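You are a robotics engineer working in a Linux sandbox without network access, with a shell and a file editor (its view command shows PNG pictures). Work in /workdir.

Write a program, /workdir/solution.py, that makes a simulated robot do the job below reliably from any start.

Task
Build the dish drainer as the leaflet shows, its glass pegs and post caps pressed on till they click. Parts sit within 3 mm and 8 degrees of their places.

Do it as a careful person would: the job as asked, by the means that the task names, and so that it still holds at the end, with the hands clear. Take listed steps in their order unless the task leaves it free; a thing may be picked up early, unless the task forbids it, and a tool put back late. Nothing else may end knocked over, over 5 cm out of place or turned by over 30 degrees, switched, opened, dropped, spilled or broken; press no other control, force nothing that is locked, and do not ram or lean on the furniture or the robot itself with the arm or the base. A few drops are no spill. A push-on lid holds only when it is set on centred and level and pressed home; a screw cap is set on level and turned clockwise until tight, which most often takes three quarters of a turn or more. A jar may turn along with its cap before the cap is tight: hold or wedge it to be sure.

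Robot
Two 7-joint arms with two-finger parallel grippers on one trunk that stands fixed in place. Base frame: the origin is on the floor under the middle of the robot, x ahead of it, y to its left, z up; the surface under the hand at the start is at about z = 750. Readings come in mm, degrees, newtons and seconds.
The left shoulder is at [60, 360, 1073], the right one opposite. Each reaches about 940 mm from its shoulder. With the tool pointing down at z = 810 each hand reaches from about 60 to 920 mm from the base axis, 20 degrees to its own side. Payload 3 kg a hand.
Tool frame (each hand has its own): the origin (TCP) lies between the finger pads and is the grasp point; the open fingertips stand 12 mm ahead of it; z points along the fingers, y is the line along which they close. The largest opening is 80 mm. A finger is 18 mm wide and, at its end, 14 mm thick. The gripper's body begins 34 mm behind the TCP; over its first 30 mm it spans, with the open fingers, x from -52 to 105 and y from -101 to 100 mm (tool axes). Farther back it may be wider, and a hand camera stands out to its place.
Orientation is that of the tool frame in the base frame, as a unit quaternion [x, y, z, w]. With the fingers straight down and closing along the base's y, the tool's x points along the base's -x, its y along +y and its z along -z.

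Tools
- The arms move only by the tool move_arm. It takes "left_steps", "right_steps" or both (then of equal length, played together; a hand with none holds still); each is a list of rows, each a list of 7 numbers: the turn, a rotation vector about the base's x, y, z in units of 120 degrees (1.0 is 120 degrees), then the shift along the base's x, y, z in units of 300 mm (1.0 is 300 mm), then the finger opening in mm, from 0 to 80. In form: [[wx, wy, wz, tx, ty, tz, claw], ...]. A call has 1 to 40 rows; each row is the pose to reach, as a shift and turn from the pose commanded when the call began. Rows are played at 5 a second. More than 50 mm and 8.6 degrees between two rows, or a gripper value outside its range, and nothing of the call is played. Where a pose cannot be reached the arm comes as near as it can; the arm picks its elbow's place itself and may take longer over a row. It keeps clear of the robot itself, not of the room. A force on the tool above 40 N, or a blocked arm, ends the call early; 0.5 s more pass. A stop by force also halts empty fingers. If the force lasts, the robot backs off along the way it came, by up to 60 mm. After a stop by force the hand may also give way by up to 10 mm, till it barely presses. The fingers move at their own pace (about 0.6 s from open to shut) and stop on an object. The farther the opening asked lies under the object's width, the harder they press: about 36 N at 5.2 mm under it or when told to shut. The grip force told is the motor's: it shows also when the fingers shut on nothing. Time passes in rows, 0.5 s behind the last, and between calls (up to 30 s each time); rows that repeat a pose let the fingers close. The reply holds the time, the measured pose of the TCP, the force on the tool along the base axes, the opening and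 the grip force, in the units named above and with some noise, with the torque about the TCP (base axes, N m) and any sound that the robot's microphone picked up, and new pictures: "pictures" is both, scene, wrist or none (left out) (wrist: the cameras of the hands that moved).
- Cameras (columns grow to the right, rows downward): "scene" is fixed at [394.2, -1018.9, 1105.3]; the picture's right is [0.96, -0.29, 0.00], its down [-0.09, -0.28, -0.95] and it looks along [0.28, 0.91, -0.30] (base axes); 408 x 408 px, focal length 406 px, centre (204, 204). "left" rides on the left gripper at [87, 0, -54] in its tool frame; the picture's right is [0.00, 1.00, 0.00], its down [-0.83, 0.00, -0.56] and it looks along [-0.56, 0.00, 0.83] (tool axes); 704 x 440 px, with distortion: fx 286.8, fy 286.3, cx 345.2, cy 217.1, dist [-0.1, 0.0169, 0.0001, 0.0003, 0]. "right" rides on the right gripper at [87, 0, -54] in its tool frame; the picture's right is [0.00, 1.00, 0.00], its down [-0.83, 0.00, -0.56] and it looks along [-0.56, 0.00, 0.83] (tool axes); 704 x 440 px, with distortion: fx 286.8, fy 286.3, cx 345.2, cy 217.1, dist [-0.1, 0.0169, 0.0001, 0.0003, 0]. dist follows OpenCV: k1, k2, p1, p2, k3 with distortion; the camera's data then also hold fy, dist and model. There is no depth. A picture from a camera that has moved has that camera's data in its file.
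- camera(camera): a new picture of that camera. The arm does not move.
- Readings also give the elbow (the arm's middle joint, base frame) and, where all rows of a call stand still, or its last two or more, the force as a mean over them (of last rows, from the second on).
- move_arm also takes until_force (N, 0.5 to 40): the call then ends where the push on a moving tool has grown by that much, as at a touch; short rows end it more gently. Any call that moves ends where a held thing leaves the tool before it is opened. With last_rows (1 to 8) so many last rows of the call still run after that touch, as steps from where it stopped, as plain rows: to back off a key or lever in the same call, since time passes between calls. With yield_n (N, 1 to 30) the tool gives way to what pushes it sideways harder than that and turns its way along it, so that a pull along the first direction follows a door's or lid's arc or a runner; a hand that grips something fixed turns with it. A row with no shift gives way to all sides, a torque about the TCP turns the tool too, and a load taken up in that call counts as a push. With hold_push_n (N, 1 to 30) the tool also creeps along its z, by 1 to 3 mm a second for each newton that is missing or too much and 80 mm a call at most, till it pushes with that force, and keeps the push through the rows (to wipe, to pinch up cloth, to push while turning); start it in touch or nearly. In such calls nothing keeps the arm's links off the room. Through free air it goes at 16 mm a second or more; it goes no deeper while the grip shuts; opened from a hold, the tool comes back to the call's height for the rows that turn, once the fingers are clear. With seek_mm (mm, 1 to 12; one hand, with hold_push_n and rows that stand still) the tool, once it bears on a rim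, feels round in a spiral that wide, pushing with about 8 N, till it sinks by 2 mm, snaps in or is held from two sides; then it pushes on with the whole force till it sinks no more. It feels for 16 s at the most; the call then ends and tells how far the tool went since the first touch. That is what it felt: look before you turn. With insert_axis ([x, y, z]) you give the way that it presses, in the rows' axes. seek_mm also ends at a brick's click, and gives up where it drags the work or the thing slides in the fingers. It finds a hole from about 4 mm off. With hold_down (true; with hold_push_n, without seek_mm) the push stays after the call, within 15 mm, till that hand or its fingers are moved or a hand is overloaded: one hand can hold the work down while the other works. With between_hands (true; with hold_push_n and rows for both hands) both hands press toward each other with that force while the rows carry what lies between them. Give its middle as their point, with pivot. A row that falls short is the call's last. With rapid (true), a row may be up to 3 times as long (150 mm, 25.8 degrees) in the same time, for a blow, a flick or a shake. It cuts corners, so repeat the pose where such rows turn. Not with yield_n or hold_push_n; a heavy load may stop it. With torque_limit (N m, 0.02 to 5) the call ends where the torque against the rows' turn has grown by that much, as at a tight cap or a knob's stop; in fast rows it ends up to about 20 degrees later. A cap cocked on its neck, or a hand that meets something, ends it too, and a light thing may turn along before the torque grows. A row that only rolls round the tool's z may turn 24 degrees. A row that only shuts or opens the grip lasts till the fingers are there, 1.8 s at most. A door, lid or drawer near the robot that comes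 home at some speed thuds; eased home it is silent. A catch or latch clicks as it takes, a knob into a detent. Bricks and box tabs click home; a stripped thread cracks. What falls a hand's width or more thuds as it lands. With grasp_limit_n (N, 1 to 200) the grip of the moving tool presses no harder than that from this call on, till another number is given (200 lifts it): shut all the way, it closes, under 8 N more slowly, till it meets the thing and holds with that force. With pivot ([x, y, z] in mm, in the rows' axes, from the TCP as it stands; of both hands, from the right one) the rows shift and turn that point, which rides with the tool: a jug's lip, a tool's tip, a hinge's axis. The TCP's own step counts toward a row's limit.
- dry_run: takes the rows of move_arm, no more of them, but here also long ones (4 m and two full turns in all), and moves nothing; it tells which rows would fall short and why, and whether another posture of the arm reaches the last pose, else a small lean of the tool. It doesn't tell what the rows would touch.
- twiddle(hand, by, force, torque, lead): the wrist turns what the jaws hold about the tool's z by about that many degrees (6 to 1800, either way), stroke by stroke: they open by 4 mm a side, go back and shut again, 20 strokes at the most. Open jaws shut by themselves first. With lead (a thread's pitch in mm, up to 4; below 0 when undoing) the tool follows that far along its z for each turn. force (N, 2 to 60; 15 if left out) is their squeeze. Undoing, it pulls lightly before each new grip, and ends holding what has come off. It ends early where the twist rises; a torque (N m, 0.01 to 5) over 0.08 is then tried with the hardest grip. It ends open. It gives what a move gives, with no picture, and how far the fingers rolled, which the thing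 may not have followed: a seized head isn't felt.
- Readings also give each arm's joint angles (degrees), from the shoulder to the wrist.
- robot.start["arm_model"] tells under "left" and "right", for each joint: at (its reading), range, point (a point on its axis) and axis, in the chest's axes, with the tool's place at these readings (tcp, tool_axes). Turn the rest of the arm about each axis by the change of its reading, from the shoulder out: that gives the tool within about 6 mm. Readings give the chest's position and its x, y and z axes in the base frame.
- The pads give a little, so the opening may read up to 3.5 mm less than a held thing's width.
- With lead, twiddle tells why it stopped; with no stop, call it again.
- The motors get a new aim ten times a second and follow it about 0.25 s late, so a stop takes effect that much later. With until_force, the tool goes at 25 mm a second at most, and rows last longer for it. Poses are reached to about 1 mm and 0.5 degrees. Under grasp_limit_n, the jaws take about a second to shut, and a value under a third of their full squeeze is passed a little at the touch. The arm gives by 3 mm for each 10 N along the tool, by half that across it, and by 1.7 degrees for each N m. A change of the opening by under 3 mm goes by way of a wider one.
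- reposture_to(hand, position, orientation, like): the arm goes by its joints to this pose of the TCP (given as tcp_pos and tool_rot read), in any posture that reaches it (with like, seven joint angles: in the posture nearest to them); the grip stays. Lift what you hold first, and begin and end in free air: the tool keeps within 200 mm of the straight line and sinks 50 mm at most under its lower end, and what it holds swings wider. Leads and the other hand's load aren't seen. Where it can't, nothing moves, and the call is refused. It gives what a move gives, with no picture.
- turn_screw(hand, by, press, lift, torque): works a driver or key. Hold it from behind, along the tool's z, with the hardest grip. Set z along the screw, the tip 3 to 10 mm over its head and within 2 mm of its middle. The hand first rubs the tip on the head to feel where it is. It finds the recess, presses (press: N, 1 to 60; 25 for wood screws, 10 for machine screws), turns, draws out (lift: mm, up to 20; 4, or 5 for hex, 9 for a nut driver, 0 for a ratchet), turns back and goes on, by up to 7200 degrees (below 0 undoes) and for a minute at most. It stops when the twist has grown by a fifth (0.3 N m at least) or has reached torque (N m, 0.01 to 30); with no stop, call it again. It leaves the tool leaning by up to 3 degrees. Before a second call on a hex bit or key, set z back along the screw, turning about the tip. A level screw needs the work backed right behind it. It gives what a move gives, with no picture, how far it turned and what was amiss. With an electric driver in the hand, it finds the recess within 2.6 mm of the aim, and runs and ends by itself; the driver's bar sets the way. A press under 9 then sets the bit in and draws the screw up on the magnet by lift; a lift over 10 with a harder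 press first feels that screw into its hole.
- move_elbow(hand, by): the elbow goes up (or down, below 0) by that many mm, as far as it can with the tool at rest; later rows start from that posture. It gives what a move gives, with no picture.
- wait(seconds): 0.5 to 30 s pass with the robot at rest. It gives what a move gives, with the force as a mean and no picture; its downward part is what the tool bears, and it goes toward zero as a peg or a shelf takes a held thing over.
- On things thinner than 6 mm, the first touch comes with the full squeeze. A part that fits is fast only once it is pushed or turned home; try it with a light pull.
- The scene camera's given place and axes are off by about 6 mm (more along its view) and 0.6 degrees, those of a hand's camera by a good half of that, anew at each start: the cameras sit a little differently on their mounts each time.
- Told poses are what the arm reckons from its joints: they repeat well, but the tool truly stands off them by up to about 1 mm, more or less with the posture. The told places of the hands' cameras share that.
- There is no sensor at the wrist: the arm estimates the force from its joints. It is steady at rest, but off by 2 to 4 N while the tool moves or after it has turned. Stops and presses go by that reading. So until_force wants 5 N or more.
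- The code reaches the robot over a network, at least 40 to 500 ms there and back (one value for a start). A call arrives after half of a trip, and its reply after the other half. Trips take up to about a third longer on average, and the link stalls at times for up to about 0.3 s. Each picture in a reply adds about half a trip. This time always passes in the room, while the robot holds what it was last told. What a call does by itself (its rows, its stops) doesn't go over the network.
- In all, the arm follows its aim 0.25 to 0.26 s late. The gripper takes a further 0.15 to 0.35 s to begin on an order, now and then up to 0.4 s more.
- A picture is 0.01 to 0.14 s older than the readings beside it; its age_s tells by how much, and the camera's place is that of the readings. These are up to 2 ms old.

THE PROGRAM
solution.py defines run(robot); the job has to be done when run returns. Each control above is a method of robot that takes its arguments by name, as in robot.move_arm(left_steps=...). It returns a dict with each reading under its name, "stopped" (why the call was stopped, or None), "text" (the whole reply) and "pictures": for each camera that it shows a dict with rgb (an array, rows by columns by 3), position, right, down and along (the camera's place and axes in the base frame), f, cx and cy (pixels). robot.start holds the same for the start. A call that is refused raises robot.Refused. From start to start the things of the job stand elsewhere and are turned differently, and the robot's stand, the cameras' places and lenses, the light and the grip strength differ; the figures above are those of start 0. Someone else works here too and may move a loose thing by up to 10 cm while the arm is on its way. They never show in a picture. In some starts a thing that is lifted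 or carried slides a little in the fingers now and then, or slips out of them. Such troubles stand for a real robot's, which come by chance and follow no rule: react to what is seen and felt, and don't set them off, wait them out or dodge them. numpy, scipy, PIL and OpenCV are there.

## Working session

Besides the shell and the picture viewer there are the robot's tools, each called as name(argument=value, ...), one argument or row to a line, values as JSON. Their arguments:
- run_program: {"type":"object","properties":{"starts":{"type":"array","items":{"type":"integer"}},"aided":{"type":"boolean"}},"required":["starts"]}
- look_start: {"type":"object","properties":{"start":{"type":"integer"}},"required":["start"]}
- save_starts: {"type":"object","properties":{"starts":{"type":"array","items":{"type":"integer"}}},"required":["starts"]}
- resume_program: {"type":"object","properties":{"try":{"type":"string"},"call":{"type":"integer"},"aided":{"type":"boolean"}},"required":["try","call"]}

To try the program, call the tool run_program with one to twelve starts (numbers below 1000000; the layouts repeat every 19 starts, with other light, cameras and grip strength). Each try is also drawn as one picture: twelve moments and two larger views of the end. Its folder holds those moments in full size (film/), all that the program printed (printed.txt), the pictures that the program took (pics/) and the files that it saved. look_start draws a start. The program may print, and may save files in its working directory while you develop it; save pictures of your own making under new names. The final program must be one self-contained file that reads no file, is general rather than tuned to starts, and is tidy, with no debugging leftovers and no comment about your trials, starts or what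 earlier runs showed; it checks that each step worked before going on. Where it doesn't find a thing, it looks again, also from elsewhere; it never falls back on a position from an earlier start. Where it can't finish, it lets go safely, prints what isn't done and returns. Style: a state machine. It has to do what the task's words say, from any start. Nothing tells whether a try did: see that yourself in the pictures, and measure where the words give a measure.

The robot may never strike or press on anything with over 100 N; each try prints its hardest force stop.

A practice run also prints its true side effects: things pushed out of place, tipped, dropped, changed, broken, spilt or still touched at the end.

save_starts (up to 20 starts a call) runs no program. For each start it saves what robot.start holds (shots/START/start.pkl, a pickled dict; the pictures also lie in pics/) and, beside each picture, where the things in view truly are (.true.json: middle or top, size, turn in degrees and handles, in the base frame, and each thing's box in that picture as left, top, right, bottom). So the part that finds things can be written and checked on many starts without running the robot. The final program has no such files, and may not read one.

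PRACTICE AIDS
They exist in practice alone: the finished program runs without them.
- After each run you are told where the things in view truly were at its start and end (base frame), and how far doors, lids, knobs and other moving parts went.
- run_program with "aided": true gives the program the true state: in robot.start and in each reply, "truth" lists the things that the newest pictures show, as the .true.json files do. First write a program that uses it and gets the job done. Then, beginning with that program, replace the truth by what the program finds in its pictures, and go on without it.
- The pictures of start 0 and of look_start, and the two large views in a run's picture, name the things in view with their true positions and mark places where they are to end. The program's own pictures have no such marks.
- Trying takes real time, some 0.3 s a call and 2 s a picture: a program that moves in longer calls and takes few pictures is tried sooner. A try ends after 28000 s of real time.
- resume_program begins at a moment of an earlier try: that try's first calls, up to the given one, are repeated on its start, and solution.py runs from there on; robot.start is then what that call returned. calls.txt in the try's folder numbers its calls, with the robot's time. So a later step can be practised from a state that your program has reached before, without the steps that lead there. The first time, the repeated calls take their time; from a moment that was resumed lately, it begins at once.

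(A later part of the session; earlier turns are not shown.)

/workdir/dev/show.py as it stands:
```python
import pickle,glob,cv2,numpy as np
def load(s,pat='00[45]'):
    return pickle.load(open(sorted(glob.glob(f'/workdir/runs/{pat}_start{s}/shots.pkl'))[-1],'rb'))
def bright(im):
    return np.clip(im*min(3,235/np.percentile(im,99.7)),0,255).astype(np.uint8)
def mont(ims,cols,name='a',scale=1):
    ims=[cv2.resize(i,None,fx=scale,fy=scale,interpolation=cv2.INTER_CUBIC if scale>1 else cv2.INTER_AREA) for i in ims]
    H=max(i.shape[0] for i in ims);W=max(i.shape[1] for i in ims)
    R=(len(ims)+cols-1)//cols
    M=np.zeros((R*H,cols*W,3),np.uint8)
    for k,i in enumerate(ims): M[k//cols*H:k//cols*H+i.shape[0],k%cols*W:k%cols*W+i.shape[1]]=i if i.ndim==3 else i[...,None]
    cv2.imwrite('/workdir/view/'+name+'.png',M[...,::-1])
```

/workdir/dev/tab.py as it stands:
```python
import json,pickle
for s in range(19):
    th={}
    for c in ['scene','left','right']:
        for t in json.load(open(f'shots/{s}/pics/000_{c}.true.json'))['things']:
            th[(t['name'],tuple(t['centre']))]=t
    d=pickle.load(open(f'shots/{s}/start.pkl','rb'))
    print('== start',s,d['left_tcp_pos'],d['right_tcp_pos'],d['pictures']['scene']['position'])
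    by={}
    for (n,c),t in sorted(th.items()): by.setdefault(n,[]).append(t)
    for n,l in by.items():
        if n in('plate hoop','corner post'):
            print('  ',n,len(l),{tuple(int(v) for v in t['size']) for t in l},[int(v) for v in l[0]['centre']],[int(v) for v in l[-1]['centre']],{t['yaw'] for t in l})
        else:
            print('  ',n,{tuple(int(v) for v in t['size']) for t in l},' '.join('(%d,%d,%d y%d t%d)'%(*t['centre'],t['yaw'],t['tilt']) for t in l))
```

```bash
cd /workdir && cat src/e_scene.py src/f_arm.py
```

```text
class Relief:
    """The height of whatever stands on each spot, on a grid twice as fine as the maps."""
    STEP = CELL / 2
    ORIGIN = np.array([MAP_X[0, 0], MAP_Y[0, 0]])

    def __init__(self, ground, bodies):
        self.layers = [np.kron(ground, np.ones((2, 2))).astype(np.float32)]
        for shape, at in bodies:
            for solid in shape.solids:
                self._raise(solid, at)

    def _cells(self, points):
        cells = np.round((points[..., :2] - self.ORIGIN) / self.STEP).astype(int)
        return np.clip(cells, 0, np.array(self.layers[0].shape) - 1)

    def _raise(self, solid, at):
        low, high = self._cells(apply(at, solid.centre) + np.outer((-1, 1), np.abs(at[:3, :3]) @ solid.half))
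        window = np.s_[low[0]:high[0] + 1, low[1]:high[1] + 1]
        spots = np.dstack([*(np.mgrid[window] * self.STEP + self.ORIGIN[:, None, None]), 0 * self.layers[0][window]])
        enter, leave = solid.crossing(apply(inverse(at), spots), at[2, :3], 0)
        self.layers[0][window] = np.maximum(self.layers[0][window], leave * (leave > enter))

    def height(self, points, margins):
        """For each margin, the greatest height within about so many mm of each point."""
        while len(self.layers) <= round(max(margins) / self.STEP):
            form = cv2.MORPH_RECT if len(self.layers) % 2 == 0 else cv2.MORPH_CROSS
            self.layers.append(cv2.dilate(self.layers[-1], cv2.getStructuringElement(form, (3, 3))))
        cells = self._cells(np.asarray(points)) @ [self.layers[0].shape[1], 1]
        return np.array([self.layers[round(margin / self.STEP)].take(cells) for margin in margins])

    def depth(self, points, margins):
        """For each margin, how far each set of points has to rise to be clear."""
        return (self.height(points, margins) - points[..., 2]).max(-1)


# ---------------------------------------------------------------- what stands where

@dataclass(eq=False)
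class Part:
    kind: Kind
    at: np.ndarray
    merit: float = 0.0
    failures: int = 0

    @property
    def centre(self):
        return (self.at @ self.kind.middle)[:3, 3]

    @property
    def tilt(self):
        return angle(self.at[:3, 2], UP)

    @property
    def pivot(self):
        """The frame at its middle that is level, with x along its length."""
        length = self.at[:3, 2] if self.kind.is_round else self.at[:3, 0]
        return inverse(self.at) @ flat(*self.centre, np.degrees(np.arctan2(length[1], length[0])))

    def overlaps(self, other):
        points = apply(inverse(other.at) @ self.at, self.kind.hull.skin(6))
        return other.kind.hull.holds(points, 2).mean() > 0.2

    def searched(self, views, spread, screens):
        """The part at the best rated pose round about."""
        shape, colour, views = self.kind.shape, self.kind.colour, best_views(views, self.centre)
        at = search(shape, colour, self.at, spread, views, screens, self.pivot)
        return Part(self.kind, at, rate(shape, colour, [at], views, 2, screens)[0])

    def fitted(self, views, spread, screens):
        """The part with its edges drawn onto those of the pictures."""
        shape, colour, views = self.kind.shape, self.kind.colour, best_views(views, self.centre)
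        at, quality = fit(shape, self.at, spread, views, screens, self.pivot, (5, 4, 3, 2, 2))
        return Part(self.kind, at, (quality + rate(shape, colour, [at], views, 2, screens)[0]) / 2)

    def settled(self, views, screens):
        """The part resting squarely, unless the pictures clearly show it propped on something."""
        square = self.fitted(views, self.kind.slack(False), screens)
        if square.merit > 0.9:
            return square
        spread = self.kind.slack(True)
        propped = square.searched(views, spread, screens).fitted(views, spread, screens)
        propped.merit -= 0.04
        return max(square, propped, key=lambda part: part.merit)


def best_of(rivals, views, screens):
    """The best settled one of several rough poses of a part."""
    rivals = sorted(rivals, key=lambda part: -part.merit)[:3]
    return max((part.settled(views, screens) for part in rivals), key=lambda part: part.merit)


class Scene:
    """The table, the things that stay where they are, the drainer so far, and the loose parts."""

    def __init__(self):
        self.base = None
        self.ground = self.table = None
        self.trays, self.leaflet = [], []
        self.loose = []
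        self.fitted = []            # (kind, seat)

    def bodies(self, without=None, hulls=False):
        """All that stands on the table, as (shape, pose)."""
        parts = [(part.kind, part.at) for part in self.loose if part is not without]
        parts += [(kind, self.base @ seat) for kind, seat in self.fitted]
        return [(BASE, self.base), *self.trays, *self.leaflet] + [(k.hull if hulls else k.shape, at) for k, at in parts]

    def relief(self, without=None):
        return Relief(self.ground, self.bodies(without, hulls=True))

    def stock(self, kind):
        return [part for part in self.loose if part.kind is kind]

    def missing(self, kind):
        return COUNT[kind] - len(self.stock(kind)) - sum(fitted is kind for fitted, _ in self.fitted)

    def find_base(self, views):
        """Look for the base all over the table."""
        tries = []
        for x, y, yaw in patches(colour_map(views, "green", TABLE + FLOOR), 300, 190, 1, range(0, 180, 3)):
            tries += [search(BASE, None, flat(x, y, TABLE, yaw + k), (4, 4, 0, 0, 0, 1.5), views) for k in (0, 180)]
        if not tries:
            return False
        best = tries[rate(BASE, None, tries, views, 2).argmax()]
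        at, quality = fit(BASE, best, (5, 5, 0, 0, 0, 2), views)
        if quality > 0.35:
            self.base = at
        return quality > 0.35

    def chart_room(self, views):
        """Find the table's edges, the wall with its window sill, the trays, the leaflet and the cloths."""
        wood = colour_map(views, "wood", TABLE)
        bare = ndimage.binary_opening(wood > 0.6, iterations=3)
        rows, columns = MAP_X[bare.sum(1) > 40, 0], MAP_Y[0, bare.sum(0) > 40]
        front, right, wall = rows.min(), columns.min(), columns.max()
        self.table = (MAP_X > front) & (MAP_Y > right) & (MAP_Y < wall)
        self.ground = np.full(MAP_X.shape, TABLE)
        self.ground[(MAP_Y > wall - 55) & (MAP_X < front + 130)] = TABLE + 250
        self.ground[MAP_Y > wall] = TABLE + 2000

        self.trays = []
        spots = patches(colour_map(views, "grey", TABLE + PLATE) * self.table, 312, 208, 2, range(-30, 31, 3))
        for shape, (x, y, yaw) in zip((TRAY, RAIL_TRAY), sorted(spots, key=lambda spot: -spot[1])):
            self.trays.append((shape, search(shape, "grey", flat(x, y, TABLE, yaw), (8, 8, 0, 0, 0, 2), views)))
        self.refit_trays(views)

        covered = np.nan_to_num(1 - wood, nan=1) * (MAP_X > front + 380)
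        tries = [flat(x, y, TABLE, yaw) for x in np.arange(380, 560, 5) + front
                 for y in np.arange(right + 210, wall - 210, 10) for yaw in range(-20, 21, 2)]
        sheet, around = np.mgrid[4:40:8, -200:201:20, :1], np.mgrid[-36:0:8, -200:201:20, :1]
        beside = np.mgrid[-10:30:2, -222:223:444, :1]
        merit = 0
        for points, weight in ((sheet, 2), (around, -1), (beside, -0.5)):
            cells = (apply_each(np.array(tries), points.reshape(3, -1).T)[..., :2] - Relief.ORIGIN) / CELL
            merit = merit + weight * sample(covered, cells[..., ::-1]).mean(1)
        at = search(LEAFLET, None, tries[merit.argmax()] @ LEAFLET_LEAN, (3, 8, 0, 0, 0, 1), views,
                    pivot=inverse(LEAFLET_LEAN))
        self.leaflet = [(LEAFLET, at)]

        for colour in ("blue", "yellow"):
            cloth = ndimage.binary_closing(colour_map(views, colour, TABLE + 12) * self.table > 0.5, iterations=4)
            inside = ndimage.distance_transform_edt(ndimage.binary_opening(cloth, iterations=3)) * CELL
            self.ground = np.maximum(self.ground, TABLE + np.minimum(4 * inside, 45))

    def refit_trays(self, views):
        screens = [(part.kind.hull, part.at) for part in self.loose]
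        self.trays = [(shape, fit(shape, at, (5, 5, 0, 0, 0, 2), views, screens)[0]) for shape, at in self.trays]

    def guesses(self, kind, views, count):
        """Rough poses of a kind of part, from where its colour shows."""
        relief = Relief(self.ground, [(BASE, self.base), *self.trays])
        open_ground = ndimage.binary_dilation(self.table, iterations=1 if kind.is_round else 30)
        open_ground &= (self.ground < TABLE + 500) & ~footprint(*self.leaflet[0], 0)
        for part in self.loose:
            if part.kind.colour == kind.colour:
                open_ground &= ~footprint(part.kind.hull, part.at, 3)
        if kind.colour == "green":
            open_ground &= ~footprint(BASE, self.base, 3)
        for posture in kind.postures:
            length, width, height = kind.extent(posture)
            chart = open_ground * np.minimum(*(colour_map(views, kind.colour, TABLE + 5 + share * height, self.leaflet)
                                               for share in (0.25, 0.8)))
            yaws = [0] if abs(length - width) < 1 else range(0, 180, 45 if length < 30 > width else 3)
            for x, y, yaw in patches(chart, length, width, count, yaws):
                level = min(relief.height((x, y), [0])[0], TABLE + 25)
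                ends_differ = posture is LYING and length < 150
                for more in range(0, 360, 90 if kind in (CAP, HOOP) else 180) if ends_differ else [0]:
                    yield kind.resting(posture, x, y, level, yaw + more)

    def find(self, kind, views):
        """Add the parts of a kind that the pictures show and that are not known yet."""
        screens = self.bodies()
        packed = [Part(kind, at @ place) for shape, at in self.trays if shape is TRAY for place in PACKED.get(kind, ())]
        self._adopt([part.fitted(views, (2, 2, 0.3, 0, 0, 1), screens) for part in packed])
        if not self.missing(kind):
            return
        rough = [Part(kind, at).searched(views, kind.slack(False), screens)
                 for at in self.guesses(kind, views, self.missing(kind) + 2)]
        rough.sort(key=lambda part: -part.merit)
        found = []
        while rough and len(found) < self.missing(kind) + 2:
            rivals = [part for part in rough if norm(part.centre - rough[0].centre) < 15]
            found.append(best_of(rivals, views, screens))
            rough = [part for part in rough if part not in rivals]
        self._adopt(found)

    def _adopt(self, parts):
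        self.tried = parts
        for part in sorted(parts, key=lambda part: -part.merit):
            if part.merit > 0.3 and self.missing(part.kind) and not any(part.overlaps(other) for other in self.loose):
                self.loose.append(part)


# ---------------------------------------------------------------- the arms

DOWN = np.diag([-1.0, 1.0, -1.0])


class Blocked(Exception):
    """A move ended short of its goal."""


class Dropped(Exception):
    """The fingers have lost what they held."""


def tool_pose(position, yaw=0.0, pitch=0.0):
    """At yaw 0 the camera looks ahead; pitch turns it further down."""
    return pose(position, turn((0, 0, yaw)) @ turn((0, pitch, 0)) @ DOWN)


def camera_pose(position, yaw, pitch):
    """The tool's pose that puts its camera at a position."""
    return tool_pose(position, yaw, pitch) @ pose(-Camera.NOMINAL[:3, 3])


def excess(value, easy, limit):
    """A cost that grows from nothing at easy, and is endless beyond the limit."""
    share = np.maximum((value - easy) / (limit - easy), 0)
    return np.where(share > 1, np.inf, 2 * share ** 2)


class Arm:
    """One arm with its gripper and camera."""

    def __init__(self, robot, side):
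        self.robot, self.side, self.sign = robot, side, 1 if side == "left" else -1
        self.shoulder = np.add(robot.start["chest position"], robot.start["arm_model"][side]["point"][0])
        self.rest = tool_pose((300, self.sign * 380, 1050))
        self.camera = Camera()
        self.reply = robot.start
        self.bias = np.eye(4)
        self.opening = 80.0
        self.held_width = 0.0
        self.heard = ""

    def read(self, name):
        return self.reply[f"{self.side}_{name}"]

    @property
    def at(self):
        return pose(self.read("tcp_pos"), Rotation.from_quat(self.read("tool_rot")).as_matrix()) @ self.bias

    @property
    def width(self):
        return self.read("gripper_width")

    def posture(self, poses):
        """For each pose of the tool, how awkward it is with the elbow up, and points round the wrist and elbow."""
        z = poses[:, :3, 2]
        head = poses[:, :3, 3] - 207 * z - self.shoulder
        outward = unit(head * [1, 1, 0])
        link = radial = unit(outward - z * dot(outward, z)[:, None])
        for _ in range(8):
            wrist = head - 88 * link
            span, outward = norm(wrist), unit(wrist * [1, 1, 0])
            slope = np.arccos(np.clip((span ** 2 + 392.8 ** 2 - 326.6 ** 2) / (785.6 * span), -1, 1))
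            slope = (slope - np.arcsin(wrist[:, 2] / span))[:, None]
            forearm = np.cos(slope + 0.21) * outward - np.sin(slope + 0.21) * UP
            across = forearm - z * dot(forearm, z)[:, None]
            link = unit(link + unit(across) * np.sign(dot(across, radial))[:, None])
        side, hinge = np.cross(UP, outward), np.cross(link, z)
        bend = np.degrees(np.arctan2(dot(forearm, link), dot(forearm, z)))
        roll = np.degrees(np.arccos(np.clip(dot(side, hinge), -1, 1)))
        twist = -self.sign * np.degrees(np.arctan2(dot(poses[:, :3, 0], hinge), -dot(poses[:, :3, 0], link)))
        cost = (excess(span, 620, 708) + excess(span, 340, 225) + excess(bend, 25, 5) + excess(roll, 20, 85)
                + excess(np.abs((twist + 225) % 360 - 180), 100, 146))
        elbow = wrist - 392.8 * (np.cos(slope) * outward - np.sin(slope) * UP) - 170 * side * dot(z, side)[:, None]
        points = [wrist - 65 * UP, wrist + 135 * hinge, wrist - 135 * hinge, wrist + 100 * hinge - 55 * UP,
                  wrist - 100 * hinge - 55 * UP, elbow + 115 * side]
        return cost, np.stack(points, 1) + self.shoulder

    def path(self, poses, step=45.0):
        """Poses no more than a row apart that lead through the given ones, round the way that the wrist allows."""
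        keys = []
        for at in poses:
            lean = swing(-UP, at[:3, 2])
            bearing = np.degrees(np.arctan2(*(at[:3, 3] - self.shoulder)[1::-1])) - 45 * self.sign
            yaw = bearing + (heading(lean.T @ at[:3, :3] @ DOWN) - bearing + 180) % 360 - 180
            keys.append(np.r_[at[:3, 3], turn_of(lean), yaw])
        between = []
        for a, b in zip(keys, keys[1:]):
            count = max(norm((b - a)[:3]) / step, (norm((b - a)[3:6]) + abs(b[6] - a[6])) / 8)
            between.extend(np.linspace(a, b, int(count) + 2)[1:])
        return [pose(key[:3], turn(key[3:6]) @ turn((0, 0, key[6])) @ DOWN) for key in between]

    def _steps(self, path):
        start = self.at
        rows = [[*turn_of(at[:3, :3] @ start[:3, :3].T) / 120, *(at - start)[:3, 3] / 300, self.opening] for at in path]
        return {f"{self.side}_steps": np.array(rows).tolist()}

    def _take(self, reply):
        self.reply = reply
        self.heard += str(reply.get("heard", ""))
        if self.held_width and self.width < 2:
            self.held_width = 0.0
            raise Dropped

    def play(self, path, **options):
        """Send a path; false if it was stopped."""
        for first in range(0, len(path), 22):
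            self._take(self.robot.move_arm(**self._steps(path[first:first + 22]), **options))
            if self.reply["stopped"]:
                return False
        return True

    def reaches(self, poses):
        return "fall short" not in self.robot.dry_run(**self._steps(self.path([self.at, *poses])[::-3][::-1]))["text"]

    def move(self, *poses, step=45.0, **options):
        if not self.play(self.path([self.at, *poses], step), **options):
            raise Blocked(self.reply["stopped"])
        miss = offset(self.at, poses[-1])
        if norm(miss[:3]) > 6 or norm(miss[3:]) > 3:
            raise Blocked(f"the {self.side} arm fell short")

    def touch(self, goal, force):
        """Move slowly until the goal or a touch; true at a touch."""
        return not self.play(self.path([self.at, goal], 4), until_force=force)

    def push(self, force, rows, **options):
        self.play([self.at] * rows, hold_push_n=force, insert_axis=[0, 0, -1], **options)

    def settle(self, goal, points=((0, 0, 0),), within=0.5):
        """Correct the pose until points that ride with the tool stand over their places."""
        for _ in range(5):
            if norm((apply(self.at, points) - apply(goal, points)) * [1, 1, 0.5]).max() < within:
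                return
            self.play([nudged(self.at, 0.65 * offset(self.at, goal))] * 2)

    def raise_elbow(self):
        """The elbow stays where earlier moves left it; put it back on top."""
        side = unit(np.cross(UP, apply(self.at, (0, 0, -207)) - self.shoulder))
        if abs(dot(side, self.read("elbow") - self.shoulder)) > 35 and abs(dot(side, self.at[:3, 2])) < 0.2:
            self._take(self.robot.move_elbow(hand=self.side, by=200))

    def open(self, opening):
        self.opening, self.held_width = float(min(opening, 80)), 0.0
        for _ in range(3):
            self.play([self.at] * 2)
            if abs(self.width - self.opening) < 1.5:
                return

    def shut(self):
        self.opening = 0.0
        self.play([self.at] * 3)

    def look(self):
        self.play([self.at] * 2, pictures="wrist")
        picture = self.reply["pictures"][self.side]
        axes = Rotation.from_matrix(np.transpose([picture[name] for name in ("right", "down", "along")])).as_matrix()
        told, read = pose(picture["position"], axes) @ inverse(Camera.NOMINAL), self.at @ inverse(self.bias)
        self.bias = inverse(read) @ pose((told + read)[:3, 3] / 2, told[:3, :3])
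        return View(self.camera, picture, self.at, self.width)
```

```bash
cd /workdir && cat src/g_plan.py dev/off.py dev/det.py; python dev/tab.py | head -60
```

```text
# ---------------------------------------------------------------- planning

HAND_POINTS = HAND.skin(13)
FINGER_MARGINS, FINGER_COSTS = (1.25, 2.5, 5, 9), np.array([3.0, 1.5, 0.4, 0.0])
TIP_CLEARANCE = 1.3


@dataclass
class Grip:
    """A way to hold a part: the tool in the part's frame, the width there, and how much higher it would still hold."""
    at: np.ndarray
    width: float
    slack: float
    cost: float


def grips(kind, spots, width, slack, spin=0, cost=0.0):
    """The grips at spots (x, z, cost), at every tilt that keeps the hand off the part."""
    found, points = [], kind.shape.skin(4)
    for (x, z, more), tilt in itertools.product(spots, range(-165, 181, 15)):
        at = flat(0, 0, 0, spin) @ tool_pose((x, 0, z), 0, tilt)
        if not HAND.holds(apply(inverse(at), points), 2).any():
            found.append(Grip(at, width, slack, cost + more))
    return found


GRIPS = {
    HOOP: grips(HOOP, [(0, 58, 0)], 6, 8) + grips(HOOP, [(0, 52, 0)], 19, 12.5, spin=90, cost=2),
    PEG: grips(PEG, [(0, 64, 0), (0, 70, 0.4), (0, 40, 0.6)], 13, 8),
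    CUP: grips(CUP, [(0, 74, 0), (0, 81, 0.4), (0, 67, 0.3), (0, 44, 0.6)], 54, 8) + grips(CUP, [(0, 16, 1)], 49, 8),
    POST: grips(POST, [(0, 101, 0)], 9, 8) + grips(POST, [(0, 73, 0.5), (0, 50, 0.8)], 16, 9),
    LONG_RAIL: grips(LONG_RAIL, [(x, 6, abs(x) / 40) for x in range(-75, 76, 15)], 22, 15),
    SHORT_RAIL: grips(SHORT_RAIL, [(x, 6, abs(x) / 40) for x in range(-60, 61, 15)], 22, 15),
    CAP: grips(CAP, [(0, 13.5, 0), (0, 15.5, 0.3), (0, 8, 0.5), (0, 1, 1)], 20, 8),
}


def alike(kind, at):
    """The poses that a part cannot be told apart in."""
    return np.array([at @ flat(0, 0, 0, spin) for spin in range(0, 360, 15 if kind.is_round else 180)])


def lean(poses):
    """How far the tool is from pointing straight down."""
    return np.degrees(np.arccos(np.clip(-poses[..., 2, 2], -1, 1)))


def hand_cost(arm, relief, poses):
    """How awkward and how cramped each pose is for the arm and the hand; endless where it cannot be had."""
    cost, joints = arm.posture(poses)
    cost[relief.depth(joints, [12])[0] > 0] = np.inf
    possible = np.isfinite(cost)
    clear = relief.depth(apply_each(poses[possible], HAND_POINTS), (6, 12, 22)) < [[-3], [-6], [-12]]
    cost[possible] += np.array([np.inf, 2.0, 0.6, 0.0])[clear.sum(0)]
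    return cost


def release_cost(arm, relief, poses, width):
    cost = hand_cost(arm, relief, poses) + excess(lean(poses), 0, 62) + lean(poses) / 20
    clear = relief.depth(apply_each(poses, finger_shape(width + 8).skin(5)), FINGER_MARGINS) < -0.5
    return cost + np.r_[np.inf, FINGER_COSTS][clear.sum(0)]


@dataclass
class Transfer:
    """One pick and place: the tool's pose at the pick, and the pose that the part is to get."""
    cost: float
    arm: Arm
    part: Part
    grasp: np.ndarray
    grip: np.ndarray        # the tool in the part's frame once the fingers have squared it
    width: float
    opening: float
    goal: np.ndarray = None


def grasps(arm, relief, part):
    """The ways in which an arm can take up a part, the best first."""
    at, tries = part.at, []
    if part.kind.is_round and part.tilt > 1:
        at = at @ flat(0, 0, 0, np.degrees(np.arctan2(at[2, 1], at[2, 0])))
    for frame, grip in itertools.product(alike(part.kind, at), GRIPS[part.kind]):
        tool = frame @ grip.at
        if lean(tool) < 62 and abs(tool[2, 1]) < (0.25 if part.kind.is_round else 0.72):
            level = pose(tool[:3, 3], swing(tool[:3, 1], tool[:3, 1] * [1, 1, 0]) @ tool[:3, :3])
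            tries.append((grip, tool, level))
    found = []
    for width, gap in itertools.product({grip.width for grip, _, _ in tries}, (8, 4.5)):
        group = [entry for entry in tries if entry[0].width == width]
        points = apply_each(np.array([level for _, _, level in group]), finger_shape(width + 2 * gap).skin(5))
        squeezed = apply_each(np.array([level for _, _, level in group]), finger_shape(width).skin(5))
        rises = np.maximum(relief.depth(points, FINGER_MARGINS), relief.depth(squeezed, [0])) + TIP_CLEARANCE
        for (grip, tool, level), rise in zip(group, np.maximum(rises.T, 0)):
            costs = FINGER_COSTS + 1.5 * excess(rise, 0.4 * grip.slack, grip.slack)
            cost = costs.min() + grip.cost + 3 * abs(tool[2, 1]) + (8 - gap) / 5 + lean(level) / 30
            if np.isfinite(cost):
                grasp = shifted(level, rise[costs.argmin()] * UP)
                held = inverse(part.at) @ tool @ inverse(level) @ grasp
                found.append(Transfer(cost, arm, part, grasp, held, width, width + 2 * gap))
    if found:
        for transfer, cost in zip(found, hand_cost(arm, relief, np.array([transfer.grasp for transfer in found]))):
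            transfer.cost += cost
    return sorted((transfer for transfer in found if np.isfinite(transfer.cost)), key=lambda t: t.cost)


def best_transfer(choices, relief, goals):
    """Of several grasps, the one that best brings the part to one of the goals."""
    best = None
    for choice in sorted(choices, key=lambda t: t.cost):
        if best and choice.cost >= best.cost - 0.3:
            break
        near = goals[lean(goals @ choice.grip) < 62]
        if len(near):
            costs = choice.cost + release_cost(choice.arm, relief, near @ choice.grip, choice.width)
            if costs.min() < (best.cost if best else np.inf):
                best = replace(choice, cost=costs.min(), goal=near[costs.argmin()])
    return best


def route(arm, relief, goal, load=np.zeros((0, 3))):
    """Poses that lead up, across and down to a goal, no higher than the things on the way call for."""
    start, best = arm.at, None
    tips = np.vstack([finger_shape(arm.width).skin(9), finger_shape(arm.opening).skin(9), load])
    aside = (520, arm.sign * 200, (start[2, 3] + goal[2, 3]) / 2)
    for toll, via in ((0, []), (60, [pose(aside, start[:3, :3]), pose(aside, goal[:3, :3])])):
        path = np.array([start, *arm.path([start, *via, goal], 12)])
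        rise = np.max([relief.depth(apply_each(path, tips), [15])[0],
                       relief.depth(apply_each(path, HAND_POINTS), [4])[0],
                       relief.depth(arm.posture(path)[1], [0])[0]], 0)
        rise[np.cumprod(rise > 500) > 0] = 0
        height = np.max(path[:, 2, 3] + rise) + 22
        if best is None or height + toll < best[0]:
            best = height + toll, height, via
    _, height, via = best
    if height > 1180:
        raise Blocked("no clear way")
    up, *across = (shifted(at, max(height - at[2, 3], 0) * UP) for at in (start, *via, goal))
    return [up, up] * bool(height > start[2, 3]) + across + [across[-1], goal] * bool(height > goal[2, 3])


def viewpoints(arm, relief, target, distances, elevations):
    """Poses from which an arm's camera sees a point, with their costs and the directions of view."""
    poses, ways, extra = [], [], []
    for span, elevation, yaw, lower in itertools.product(distances, elevations, range(0, 360, 15), (0, 12, 24)):
        ways.append(turn((0, 0, yaw)) @ turn((0, elevation, 0)) @ [1, 0, 0])
        poses.append(camera_pose(target - span * ways[-1], yaw, max(elevation - 70, 0) - lower))
        extra.append((span - distances[0]) / 60 + lower / 30 + (np.inf if lower and elevation + lower > 75 else 0))
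    poses = np.array(poses)
    cost = hand_cost(arm, relief, poses) + extra
    cost[relief.depth(apply_each(poses, finger_shape(80).skin(9)), [15])[0] > -15] = np.inf
    return poses, cost, np.array(ways)


import sys,time,glob; sys.path.insert(0,'/workdir/dev')
from show import *
exec(compile(''.join(open(f).read() for f in sorted(glob.glob('/workdir/src/*.py'))),'/workdir/build.py','exec'))
open('/workdir/build.py','w').write(''.join(open(f).read() for f in sorted(glob.glob('/workdir/src/*.py'))))
np.set_printoptions(precision=2,suppress=True,linewidth=200)
S=[0,1,4,7,8,10,11,12,13,15,16,17,18]
def mkviews(s):
    D=load(s);cams={'left':Camera(),'right':Camera()};vs=[]
    for sh in D['shots']:
        p=sh['pic'];told=pose(p['position'],Rotation.from_matrix(np.array([p['right'],p['down'],p['along']]).T).as_matrix())@inverse(Camera.NOMINAL)
        told[:3,3]=(told[:3,3]+sh['pose'][0])/2
        v=View(cams[sh['hand']],p,told,80);v.rgb=p['rgb'];vs.append(v)
    return D,cams,vs
def draw(v,items,scale=1):
    im=cv2.resize(bright(v.rgb),None,fx=scale,fy=scale,interpolation=cv2.INTER_CUBIC)
    for sh,at in items:
        T=inverse(v.eye)@at;eye=inverse(T)[:3,3];X,Tn,fa=sh.outline(eye);uv,ok=v.project(apply(T,X))
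        for p in (uv[ok&fa&~sh.hides(X,eye,-.4)]+.5)*scale-.5:cv2.circle(im,tuple(int(round(x)) for x in p),1,(255,0,0),-1)
    return im[::-1,::-1]
def pp(at): return np.r_[at[:3,3],heading(at),angle(at[:3,2],UP)].round(1)
import os
def survey_data(s,run=None):
    if run is None and s in S:
        D,cams,vs=mkviews(s);return D,cams,vs[:4]+vs[8:12]+vs[4:8]+vs[12:18]
    D=load(s,run or '007');cams={'left':Camera(),'right':Camera()};vs=[]
    for sh in D['shots']:
        v=View(cams[sh['hand']],sh['pic'],sh['tool'],sh['w']);v.rgb=sh['pic']['rgb'];v.tag=sh['tag'];vs.append(v)
    return D,cams,vs
def calibrated(s,run=None):
    D,cams,vs=survey_data(s,run);f=f'/workdir/dev/cache/cal{s}{run}.pkl'
    if not os.path.exists(f):
        rv,lv,sv=vs[:4],vs[4:8],vs[:8]
        calibrate_on_fingers(cams['right'],rv);calibrate_on_fingers(cams['left'],lv)
        x,y,a=patches(colour_map(sv,'green',762),300,190,1,range(0,180,3))[0]
        c=[search(BASE,None,flat(x,y,750,a+k),(4,4,0,0,0,1.5),sv[2:6]) for k in(0,180)];at=c[rate(BASE,None,c,sv,2).argmax()]
        body=Estimate(at,(5,5,.3,0,0,2));mounts={c:Estimate(c.mount,(2,2,2,.3,.3,.3)) for c in cams.values()}
        adjust([Sighting(v,BASE,body,mount=mounts[v.camera]) for v in sv]+finger_sightings(rv,mounts[cams['right']])+finger_sightings(lv,mounts[cams['left']]))
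        pickle.dump(({h:(mounts[c].at,c.wood) for h,c in cams.items()},body.at),open(f,'wb'))
    m,B=pickle.load(open(f,'rb'))
    for h in cams: cams[h].mount,cams[h].wood=m[h]
    return D,cams,vs,B
def ray(v,uv):
    r=cv2.undistortPoints(((np.array(uv,float)-v.centre)/v.focal).reshape(-1,1,2),np.eye(3),np.array(v.distortion))[0,0]
    return v.eye[:3,3],v.eye[:3,:3]@[*r,1]
KINDS={k.name:k for k in COUNT}
def scene_of(s):
    b,g,t,tr,lf,ps=pickle.load(open(f'/workdir/dev/cache/scene{s}.pkl','rb'));sc=Scene();sc.base,sc.ground,sc.table=b,g,t
    sc.trays=list(zip((TRAY,RAIL_TRAY),tr));sc.leaflet=[(LEAFLET,lf)];sc.loose=[Part(KINDS[n],a) for n,a in ps];return sc
from off import *
from multiprocessing import Pool
def one(s):
    D,c,vs,B=calibrated(s);sv=vs[:8];t0=time.time();sc=Scene();sc.base=B;sc.chart_room(sv);o=f'{s} L{pp(sc.leaflet[0][1])[[0,1,3]].round()} {fit(LEAFLET,sc.leaflet[0][1],(2,2,2,0,0,0),sv)[1]:.1f}'
    for k in (HOOP,POST,PEG,LONG_RAIL,SHORT_RAIL,CUP,CAP):
        sc.find(k,sv);st=sc.stock(k);T=[t for t in D['truth'] if t['name']==k.name]
        e=[min([np.linalg.norm(p.centre-t['centre']) for p in st]+[99]) for t in T]
        rest=[p.merit for p in sc.tried if not any(p.overlaps(q) for q in sc.loose)]
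        o+=f" | {k.name.split()[-1] if 'rail' not in k.name else k.name[:2]}{'!'*sc.missing(k)} {max(e+[0]):.0f} m{min([p.merit for p in st]+[1]):.2f}"+(f"/{max(rest):.2f}" if rest else '')+''.join(f' t{p.tilt:.0f}' for p in st if p.tilt>8)
    pickle.dump((sc.base,sc.ground,sc.table,[a for _,a in sc.trays],sc.leaflet[0][1],[(p.kind.name,p.at) for p in sc.loose]),open(f'cache/scene{s}.pkl','wb'))
    return o.replace('m0.','m.')+f' {time.time()-t0:.0f}s'
if __name__=='__main__':
    for o in Pool(2).imap(one,[int(a) for a in sys.argv[1:]] or range(19)):print(o)
== start 0 [562.9, 192.9, 1015.8] [531.6, -263.2, 1060.0] [  394.2 -1018.9  1105.3]
   corner post 4 {(16, 16, 119)} [525, 303, 817] [681, 303, 817] {90.0}
   cutlery cup {(55, 55, 88)} (797,248,802 y-2 t0)
   drainer base {(300, 190, 32)} (669,-49,766 y179 t0)
   glass peg {(16, 16, 80)} (733,303,798 y90 t0)
   long rail {(290, 22, 12)} (646,-323,772 y-1 t0) (654,-223,761 y164 t6)
   plate hoop 5 {(6, 100, 74)} [527, 197, 795] [707, 197, 795] {0.0}
   short rail {(22, 178, 12)} (569,-520,756 y122 t0) (585,-381,772 y-91 t0)
== start 1 [511.8, 347.5, 1084.7] [647.8, -195.9, 1022.1] [  34.3 -661.8 1231.2]
   corner post 4 {(16, 16, 119)} [475, 403, 817] [631, 403, 817] {90.0}
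   cutlery cup {(55, 55, 88)} (798,345,794 y-76 t0)
   drainer base {(300, 190, 32)} (633,56,766 y-165 t0)
   glass peg {(16, 16, 80)} (683,403,798 y90 t0)
   long rail {(290, 22, 12)} (424,-161,756 y91 t0) (601,-218,772 y-1 t0)
   plate hoop 5 {(6, 100, 74)} [477, 297, 795] [657, 297, 795] {0.0}
   short rail {(22, 178, 12)} (488,-377,756 y80 t0) (540,-275,772 y-91 t0)
== start 2 [536.3, 230.6, 1071.6] [538.9, -201.7, 1082.8] [ 157.5 -832.2 1130.2]
   corner post 4 {(16, 16, 119)} [543, 346, 817] [699, 341, 817] {88.0}
   cutlery cup {(55, 55, 88)} (590,438,794 y158 t0)
   drainer base {(300, 190, 32)} (661,-20,766 y14 t0)
   glass peg {(16, 16, 80)} (751,339,798 y88 t0)
   long rail {(290, 22, 12)} (655,-263,772 y0 t0) (655,-211,772 y0 t0)
   plate hoop 5 {(6, 100, 74)} [542, 240, 795] [722, 234, 795] {-2.0}
   short rail {(22, 178, 12)} (536,-444,761 y132 t4) (595,-321,772 y-90 t0)
== start 3 [540.6, 266.7, 1088.3] [587.2, -188.4, 1014.0] [  250.3 -1228.1  1240.6]
   corner post 4 {(16, 16, 119)} [538, 340, 817] [693, 350, 817] {93.0}
   cutlery cup {(55, 55, 88)} (643,458,794 y-90 t0)
   drainer base {(300, 190, 32)} (692,0,766 y-170 t0)
   glass peg {(16, 16, 80)} (745,353,798 y93 t0)
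   long rail {(290, 22, 12)} (655,-263,772 y0 t0) (655,-211,772 y0 t0)
   plate hoop 5 {(6, 100, 74)} [546, 234, 795] [726, 245, 795] {3.0}
   short rail {(22, 178, 12)} (546,-428,756 y-102 t0) (580,-310,772 y92 t0)
== start 4 [510.3, 204.5, 1088.4] [481.0, -267.0, 993.7] [  80.6 -906.2 1161.8]
   corner post 4 {(16, 16, 119)} [447, 321, 817] [603, 325, 817] {91.0}
   cutlery cup {(55, 55, 88)} (434,450,794 y174 t0)
   drainer base {(300, 190, 32)} (561,-29,766 y169 t0)
   glass peg {(16, 16, 80)} (655,326,798 y91 t0)
   long rail {(290, 22, 12)} (538,-254,772 y-3 t0) (541,-202,772 y-3 t0)
   plate hoop 5 {(6, 100, 74)} [452, 215, 795] [632, 219, 795] {1.0}
   short rail {(22, 178, 12)} (473,-363,772 y-93 t0) (497,-473,756 y-133 t0)
== start 5 [486.1, 283.4, 1007.5] [405.9, -61.0, 1083.0] [  109.7 -1126.2  1232.2]
   corner post 4 {(16, 16, 119)} [443, 437, 817] [599, 437, 817] {90.0}
   cutlery cup {(55, 55, 88)} (518,599,794 y-10 t0)
   drainer base {(300, 190, 32)} (580,97,766 y-90 t0)
   glass peg {(16, 16, 80)} (651,437,798 y90 t0)
   long rail {(290, 22, 12)} (405,23,760 y-84 t2) (544,-158,772 y3 t0)
   plate hoop 5 {(6, 100, 74)} [446, 331, 795] [626, 331, 795] {0.0}
   short rail {(22, 178, 12)} (439,-350,756 y59 t0) (488,-219,772 y-87 t0)
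== start 6 [565.0, 412.4, 1079.5] [515.6, -123.6, 1099.6] [  142.1 -1123.2  1301. ]
   corner post 4 {(16, 16, 119)} [525, 403, 817] [681, 403, 817] {90.0}
   cutlery cup {(55, 55, 88)} (539,108,794 y-85 t0)
   drainer base {(300, 190, 32)} (707,61,766 y-91 t0)
   glass peg {(16, 16, 80)} (733,403,798 y90 t0)
   long rail {(290, 22, 12)} (655,-213,772 y0 t0) (655,-161,772 y0 t0)
   plate hoop 5 {(6, 100, 74)} [527, 297, 795] [707, 297, 795] {0.0}
   short rail {(22, 178, 12)} (595,-271,772 y-90 t0) (805,-311,764 y-62 t0)
== start 7 [570.0, 328.4, 1012.6] [645.8, -109.8, 1003.7] [ 117.5 -998.6 1434.2]
   corner post 4 {(16, 16, 119)} [491, 454, 817] [647, 446, 817] {87.0}
   cutlery cup {(55, 55, 88)} (782,215,794 y-23 t0)
   drainer base {(300, 190, 32)} (630,97,766 y-90 t0)Exception ignored on flushing sys.stdout:
BrokenPipeError: [Errno 32] Broken pipe
```

```bash
cd /workdir && cat dev/exp1.py | tail -150; cat dev/show.py; ls runs; ls runs/007_start5 runs/006_start4
```

```text
import pickle
DOWN=np.diag([-1.,1,-1])
def tool(p,yaw=0,pitch=0): return pose(p,turn((0,0,yaw))@turn((0,pitch,0))@DOWN)
SH=[]
class Arm:
    def __init__(s,robot,side): s.r=robot;s.side=side;s.last=robot.start;s.claw=80;s.camera=Camera()
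    @property
    def at(s): return pose(s.last[s.side+'_tcp_pos'],Rotation.from_quat(s.last[s.side+'_tool_rot']).as_matrix())
    def go(s,*ps,claw=None,step=45,hold=0,tag=None,**kw):
        if claw is not None:s.claw=claw
        a=s.at;rows=[];prev=a
        for p in ps or [a]:
            d=p[:3,3]-prev[:3,3];w=turn_of(p[:3,:3]@prev[:3,:3].T);n=int(max(1,np.ceil(np.linalg.norm(d)/step),np.ceil(np.linalg.norm(w)/8)))
            for k in range(1,n+1): rows.append([*turn_of(turn(w*k/n)@prev[:3,:3]@a[:3,:3].T)/120,*(prev[:3,3]+d*k/n-a[:3,3])/300,s.claw])
            prev=p
        rows+=rows[-1:]*hold
        L=s.last=s.r.move_arm(**{s.side+'_steps':np.array(rows).tolist()},**kw);h=s.side
        if tag or L['stopped']: print(tag,'t',L['clock'],'err',(s.at[:3,3]-prev[:3,3]).round(1),turn_of(s.at[:3,:3]@prev[:3,:3].T).round(1),'F',L[h+'_force'],'w',L[h+'_gripper_width'],L[h+'_gripper_force'],L['stopped'],[(k,v) for k,v in L.items() if k not in s.r.start and 'allow' not in k])
        return L
    def look(s,*ps,name=''):
        L=s.go(*ps,hold=2,pictures='wrist');p=L['pictures'][s.side]
        told=pose(p['position'],Rotation.from_matrix(np.array([p['right'],p['down'],p['along']]).T).as_matrix())@inverse(Camera.NOMINAL)
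        told[:3,3]=(told[:3,3]+s.at[:3,3])/2
        SH.append(dict(tag=name,hand=s.side,pic=p,tool=told,at=s.at,w=L[s.side+'_gripper_width'],truth=L.get('truth')))
        return View(s.camera,p,told,L[s.side+'_gripper_width'])
def cam(p,yaw,el):
    t=tool((0,0,0),yaw,el-56);return shifted(t,p-t[:3,:3]@Camera.NOMINAL[:3,3])
def aim(c,d,yaw,el):
    return cam(np.array(c)-d*turn((0,0,yaw))@turn((0,el,0))@[1,0,0],yaw,el)
def run(robot):
    try: run2(robot)
    finally: pickle.dump(dict(shots=SH,truth=robot.start['truth']),open('shots.pkl','wb'))
def run2(robot):
    np.set_printoptions(precision=2,suppress=True)
    L,R=Arm(robot,'left'),Arm(robot,'right');T={}
    for t in robot.start['truth']: T.setdefault(t['name'],[]).append(t)
    L.go(tool([400,300,1050]))
    rv=[R.look(cam([x,y,1070],0,78),name='survey') for x,y in [(470,-380),(660,-380),(660,-120),(470,-120)]]
    R.go(tool([300,-380,1050]))
    lv=[L.look(cam([x,y,1070],0,78),name='survey') for x,y in [(470,120),(660,120),(660,330),(470,330)]]
    calibrate_on_fingers(R.camera,rv);calibrate_on_fingers(L.camera,lv);sv=rv+lv
    x,y,a=patches(colour_map(sv,'green',762),300,190,1,range(0,180,3))[0]
    c=[search(BASE,None,flat(x,y,750,a+k),(4,4,0,0,0,1.5),sv[2:6]) for k in(0,180)];at=c[rate(BASE,None,c,sv,2).argmax()]
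    body=Estimate(at,(5,5,.3,0,0,2));mounts={c:Estimate(c.mount,(2,2,2,.3,.3,.3)) for c in (L.camera,R.camera)}
    adjust([Sighting(v,BASE,body,mount=mounts[v.camera]) for v in sv]+finger_sightings(rv,mounts[R.camera])+finger_sightings(lv,mounts[L.camera]))
    for c in mounts:c.mount=mounts[c].at
    B=body.at;by=heading(B)
    def near(a,b,m=180): return b+(a-b+m/2)%m-m/2
    def do(A,W,kind,p,yaw,gz,op,place,yaw2,rel,wy,hold=None):
        print('==',kind.name,np.round(p,1))
        g=tool(np.add(p,[0,0,gz]),yaw);hi=lambda t:pose([*t[:2,3],1000],t[:3,:3])
        A.go(hi(A.at),hi(g),claw=op);A.look(shifted(g,[0,0,70]),name='pre '+kind.name);A.go(g,step=20);A.go(g,tag='at')
        A.go(claw=0,hold=1,tag='grip');A.go(shifted(g,[0,0,40]),step=10,tag='lift');A.go(hi(g))
        t=tool(apply(B@place,[0,0,gz]),yaw2);A.go(hi(t));h=shifted(t,[0,0,kind.depth+6]);A.go(h);A.go(h);A.look(h,name='own '+kind.name)
        W.go(hi(W.at));w=aim(apply(B@place,[0,0,30]),330,wy,32);W.look(hi(w),w,name='other '+kind.name)
        A.go(shifted(t,[0,0,-3]),step=4,until_force=8,tag='down')
        if A.at[2,3]-t[2,3]>4: A.go(hold=3,hold_push_n=15,seek_mm=5,tag='seek');print('  left',A.at[:3,3]-t[:3,3])
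        if kind.clicks:
            for f in (10,20,30):
                o=A.go(hold=6,hold_push_n=f,tag='press%d'%f);print('  left',A.at[:3,3]-t[:3,3])
                if 'click' in o['text']: print(o['text']);break
        A.go(claw=rel,hold=2,tag='open');A.go(shifted(A.at,[0,0,50]),step=15);A.look(name='after '+kind.name);W.look(name='seen '+kind.name);A.go(hi(A.at))
        W.go(hi(W.at),tool([450,330 if W is L else -330,1000],wy/2))
    foot=lambda t:np.array(t['centre'])-[0,0,t['size'][2]/2]
    for t,pl in zip(sorted(T['plate hoop'],key=lambda t:t['centre'][0]),STEPS[0][1]): do(L,R,HOOP,foot(t),90+t['yaw'],58,28,pl,near(by+90,60),13,45)
    p=foot(T['glass peg'][0])
    posts=sorted(T['corner post'],key=lambda t:t['centre'][0]);d=(foot(posts[3])-foot(posts[0]))/3
    for q,pl in zip((p+d,p),STEPS[1][1]): 
        if q is p: break
        do(L,R,PEG,q,45,66,36,pl,near(by,0),26,45)
    do(L,R,CUP,foot(T['cutlery cup'][0]),0,76,80,STEPS[2][1][0],near(by+90,60),70,45)
    for t,pl in zip(posts,STEPS[3][1]): do(L,R,POST,foot(t),0,101,40,pl,0,30,60)
    L.go(tool([450,330,1000],-30))
    for kind,(_,pls) in ((LONG_RAIL,STEPS[4]),(SHORT_RAIL,STEPS[5])):
        for t,pl in zip(T[kind.name],pls):
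            a=near(t['yaw']+(kind is SHORT_RAIL)*90,0);at=flat(*foot(t),a)
            at=search(kind.shape,kind.colour,at,(3,3,3,5,3,2),rv);at,q=fit(kind.shape,at,(3,3,3,5,3,2),rv);print(q,t)
            do(R,L,kind,at[:3,3],heading(at),12,40,pl,near(by+heading(pl),30),36,-60)
    for (x,y,_),pl in zip(patches(colour_map(sv,'teal',762),20,20,4,[0]),STEPS[6][1]):
        at=search(CAP.shape,'teal',flat(x,y,752),(4,4,3,0,0,0),rv);at,q=fit(CAP.shape,at,(3,3,3,0,0,0),rv);print(q)
        do(R,L,CAP,at[:3,3],0,12,40,pl,0,36,-60)
import pickle,glob,cv2,numpy as np
def load(s,pat='00[45]'):
    return pickle.load(open(sorted(glob.glob(f'/workdir/runs/{pat}_start{s}/shots.pkl'))[-1],'rb'))
def bright(im):
    return np.clip(im*min(3,235/np.percentile(im,99.7)),0,255).astype(np.uint8)
def mont(ims,cols,name='a',scale=1):
    ims=[cv2.resize(i,None,fx=scale,fy=scale,interpolation=cv2.INTER_CUBIC if scale>1 else cv2.INTER_AREA) for i in ims]
    H=max(i.shape[0] for i in ims);W=max(i.shape[1] for i in ims)
    R=(len(ims)+cols-1)//cols
    M=np.zeros((R*H,cols*W,3),np.uint8)
    for k,i in enumerate(ims): M[k//cols*H:k//cols*H+i.shape[0],k%cols*W:k%cols*W+i.shape[1]]=i if i.ndim==3 else i[...,None]
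    cv2.imwrite('/workdir/view/'+name+'.png',M[...,::-1])
002_start1
003_start0
004_start1
004_start11
004_start12
005_start0
005_start10
005_start13
005_start15
005_start16
005_start17
005_start18
005_start4
005_start7
005_start8
006_start4
007_start14
007_start2
007_start3
007_start5
007_start6
007_start9
008_start4
runs/006_start4:
calls.txt
film
film.png
pics
printed.txt
shots.pkl
solution.py

runs/007_start5:
calls.txt
film
film.png
log.pkl
pics
printed.txt
shots.pkl
solution.py
```

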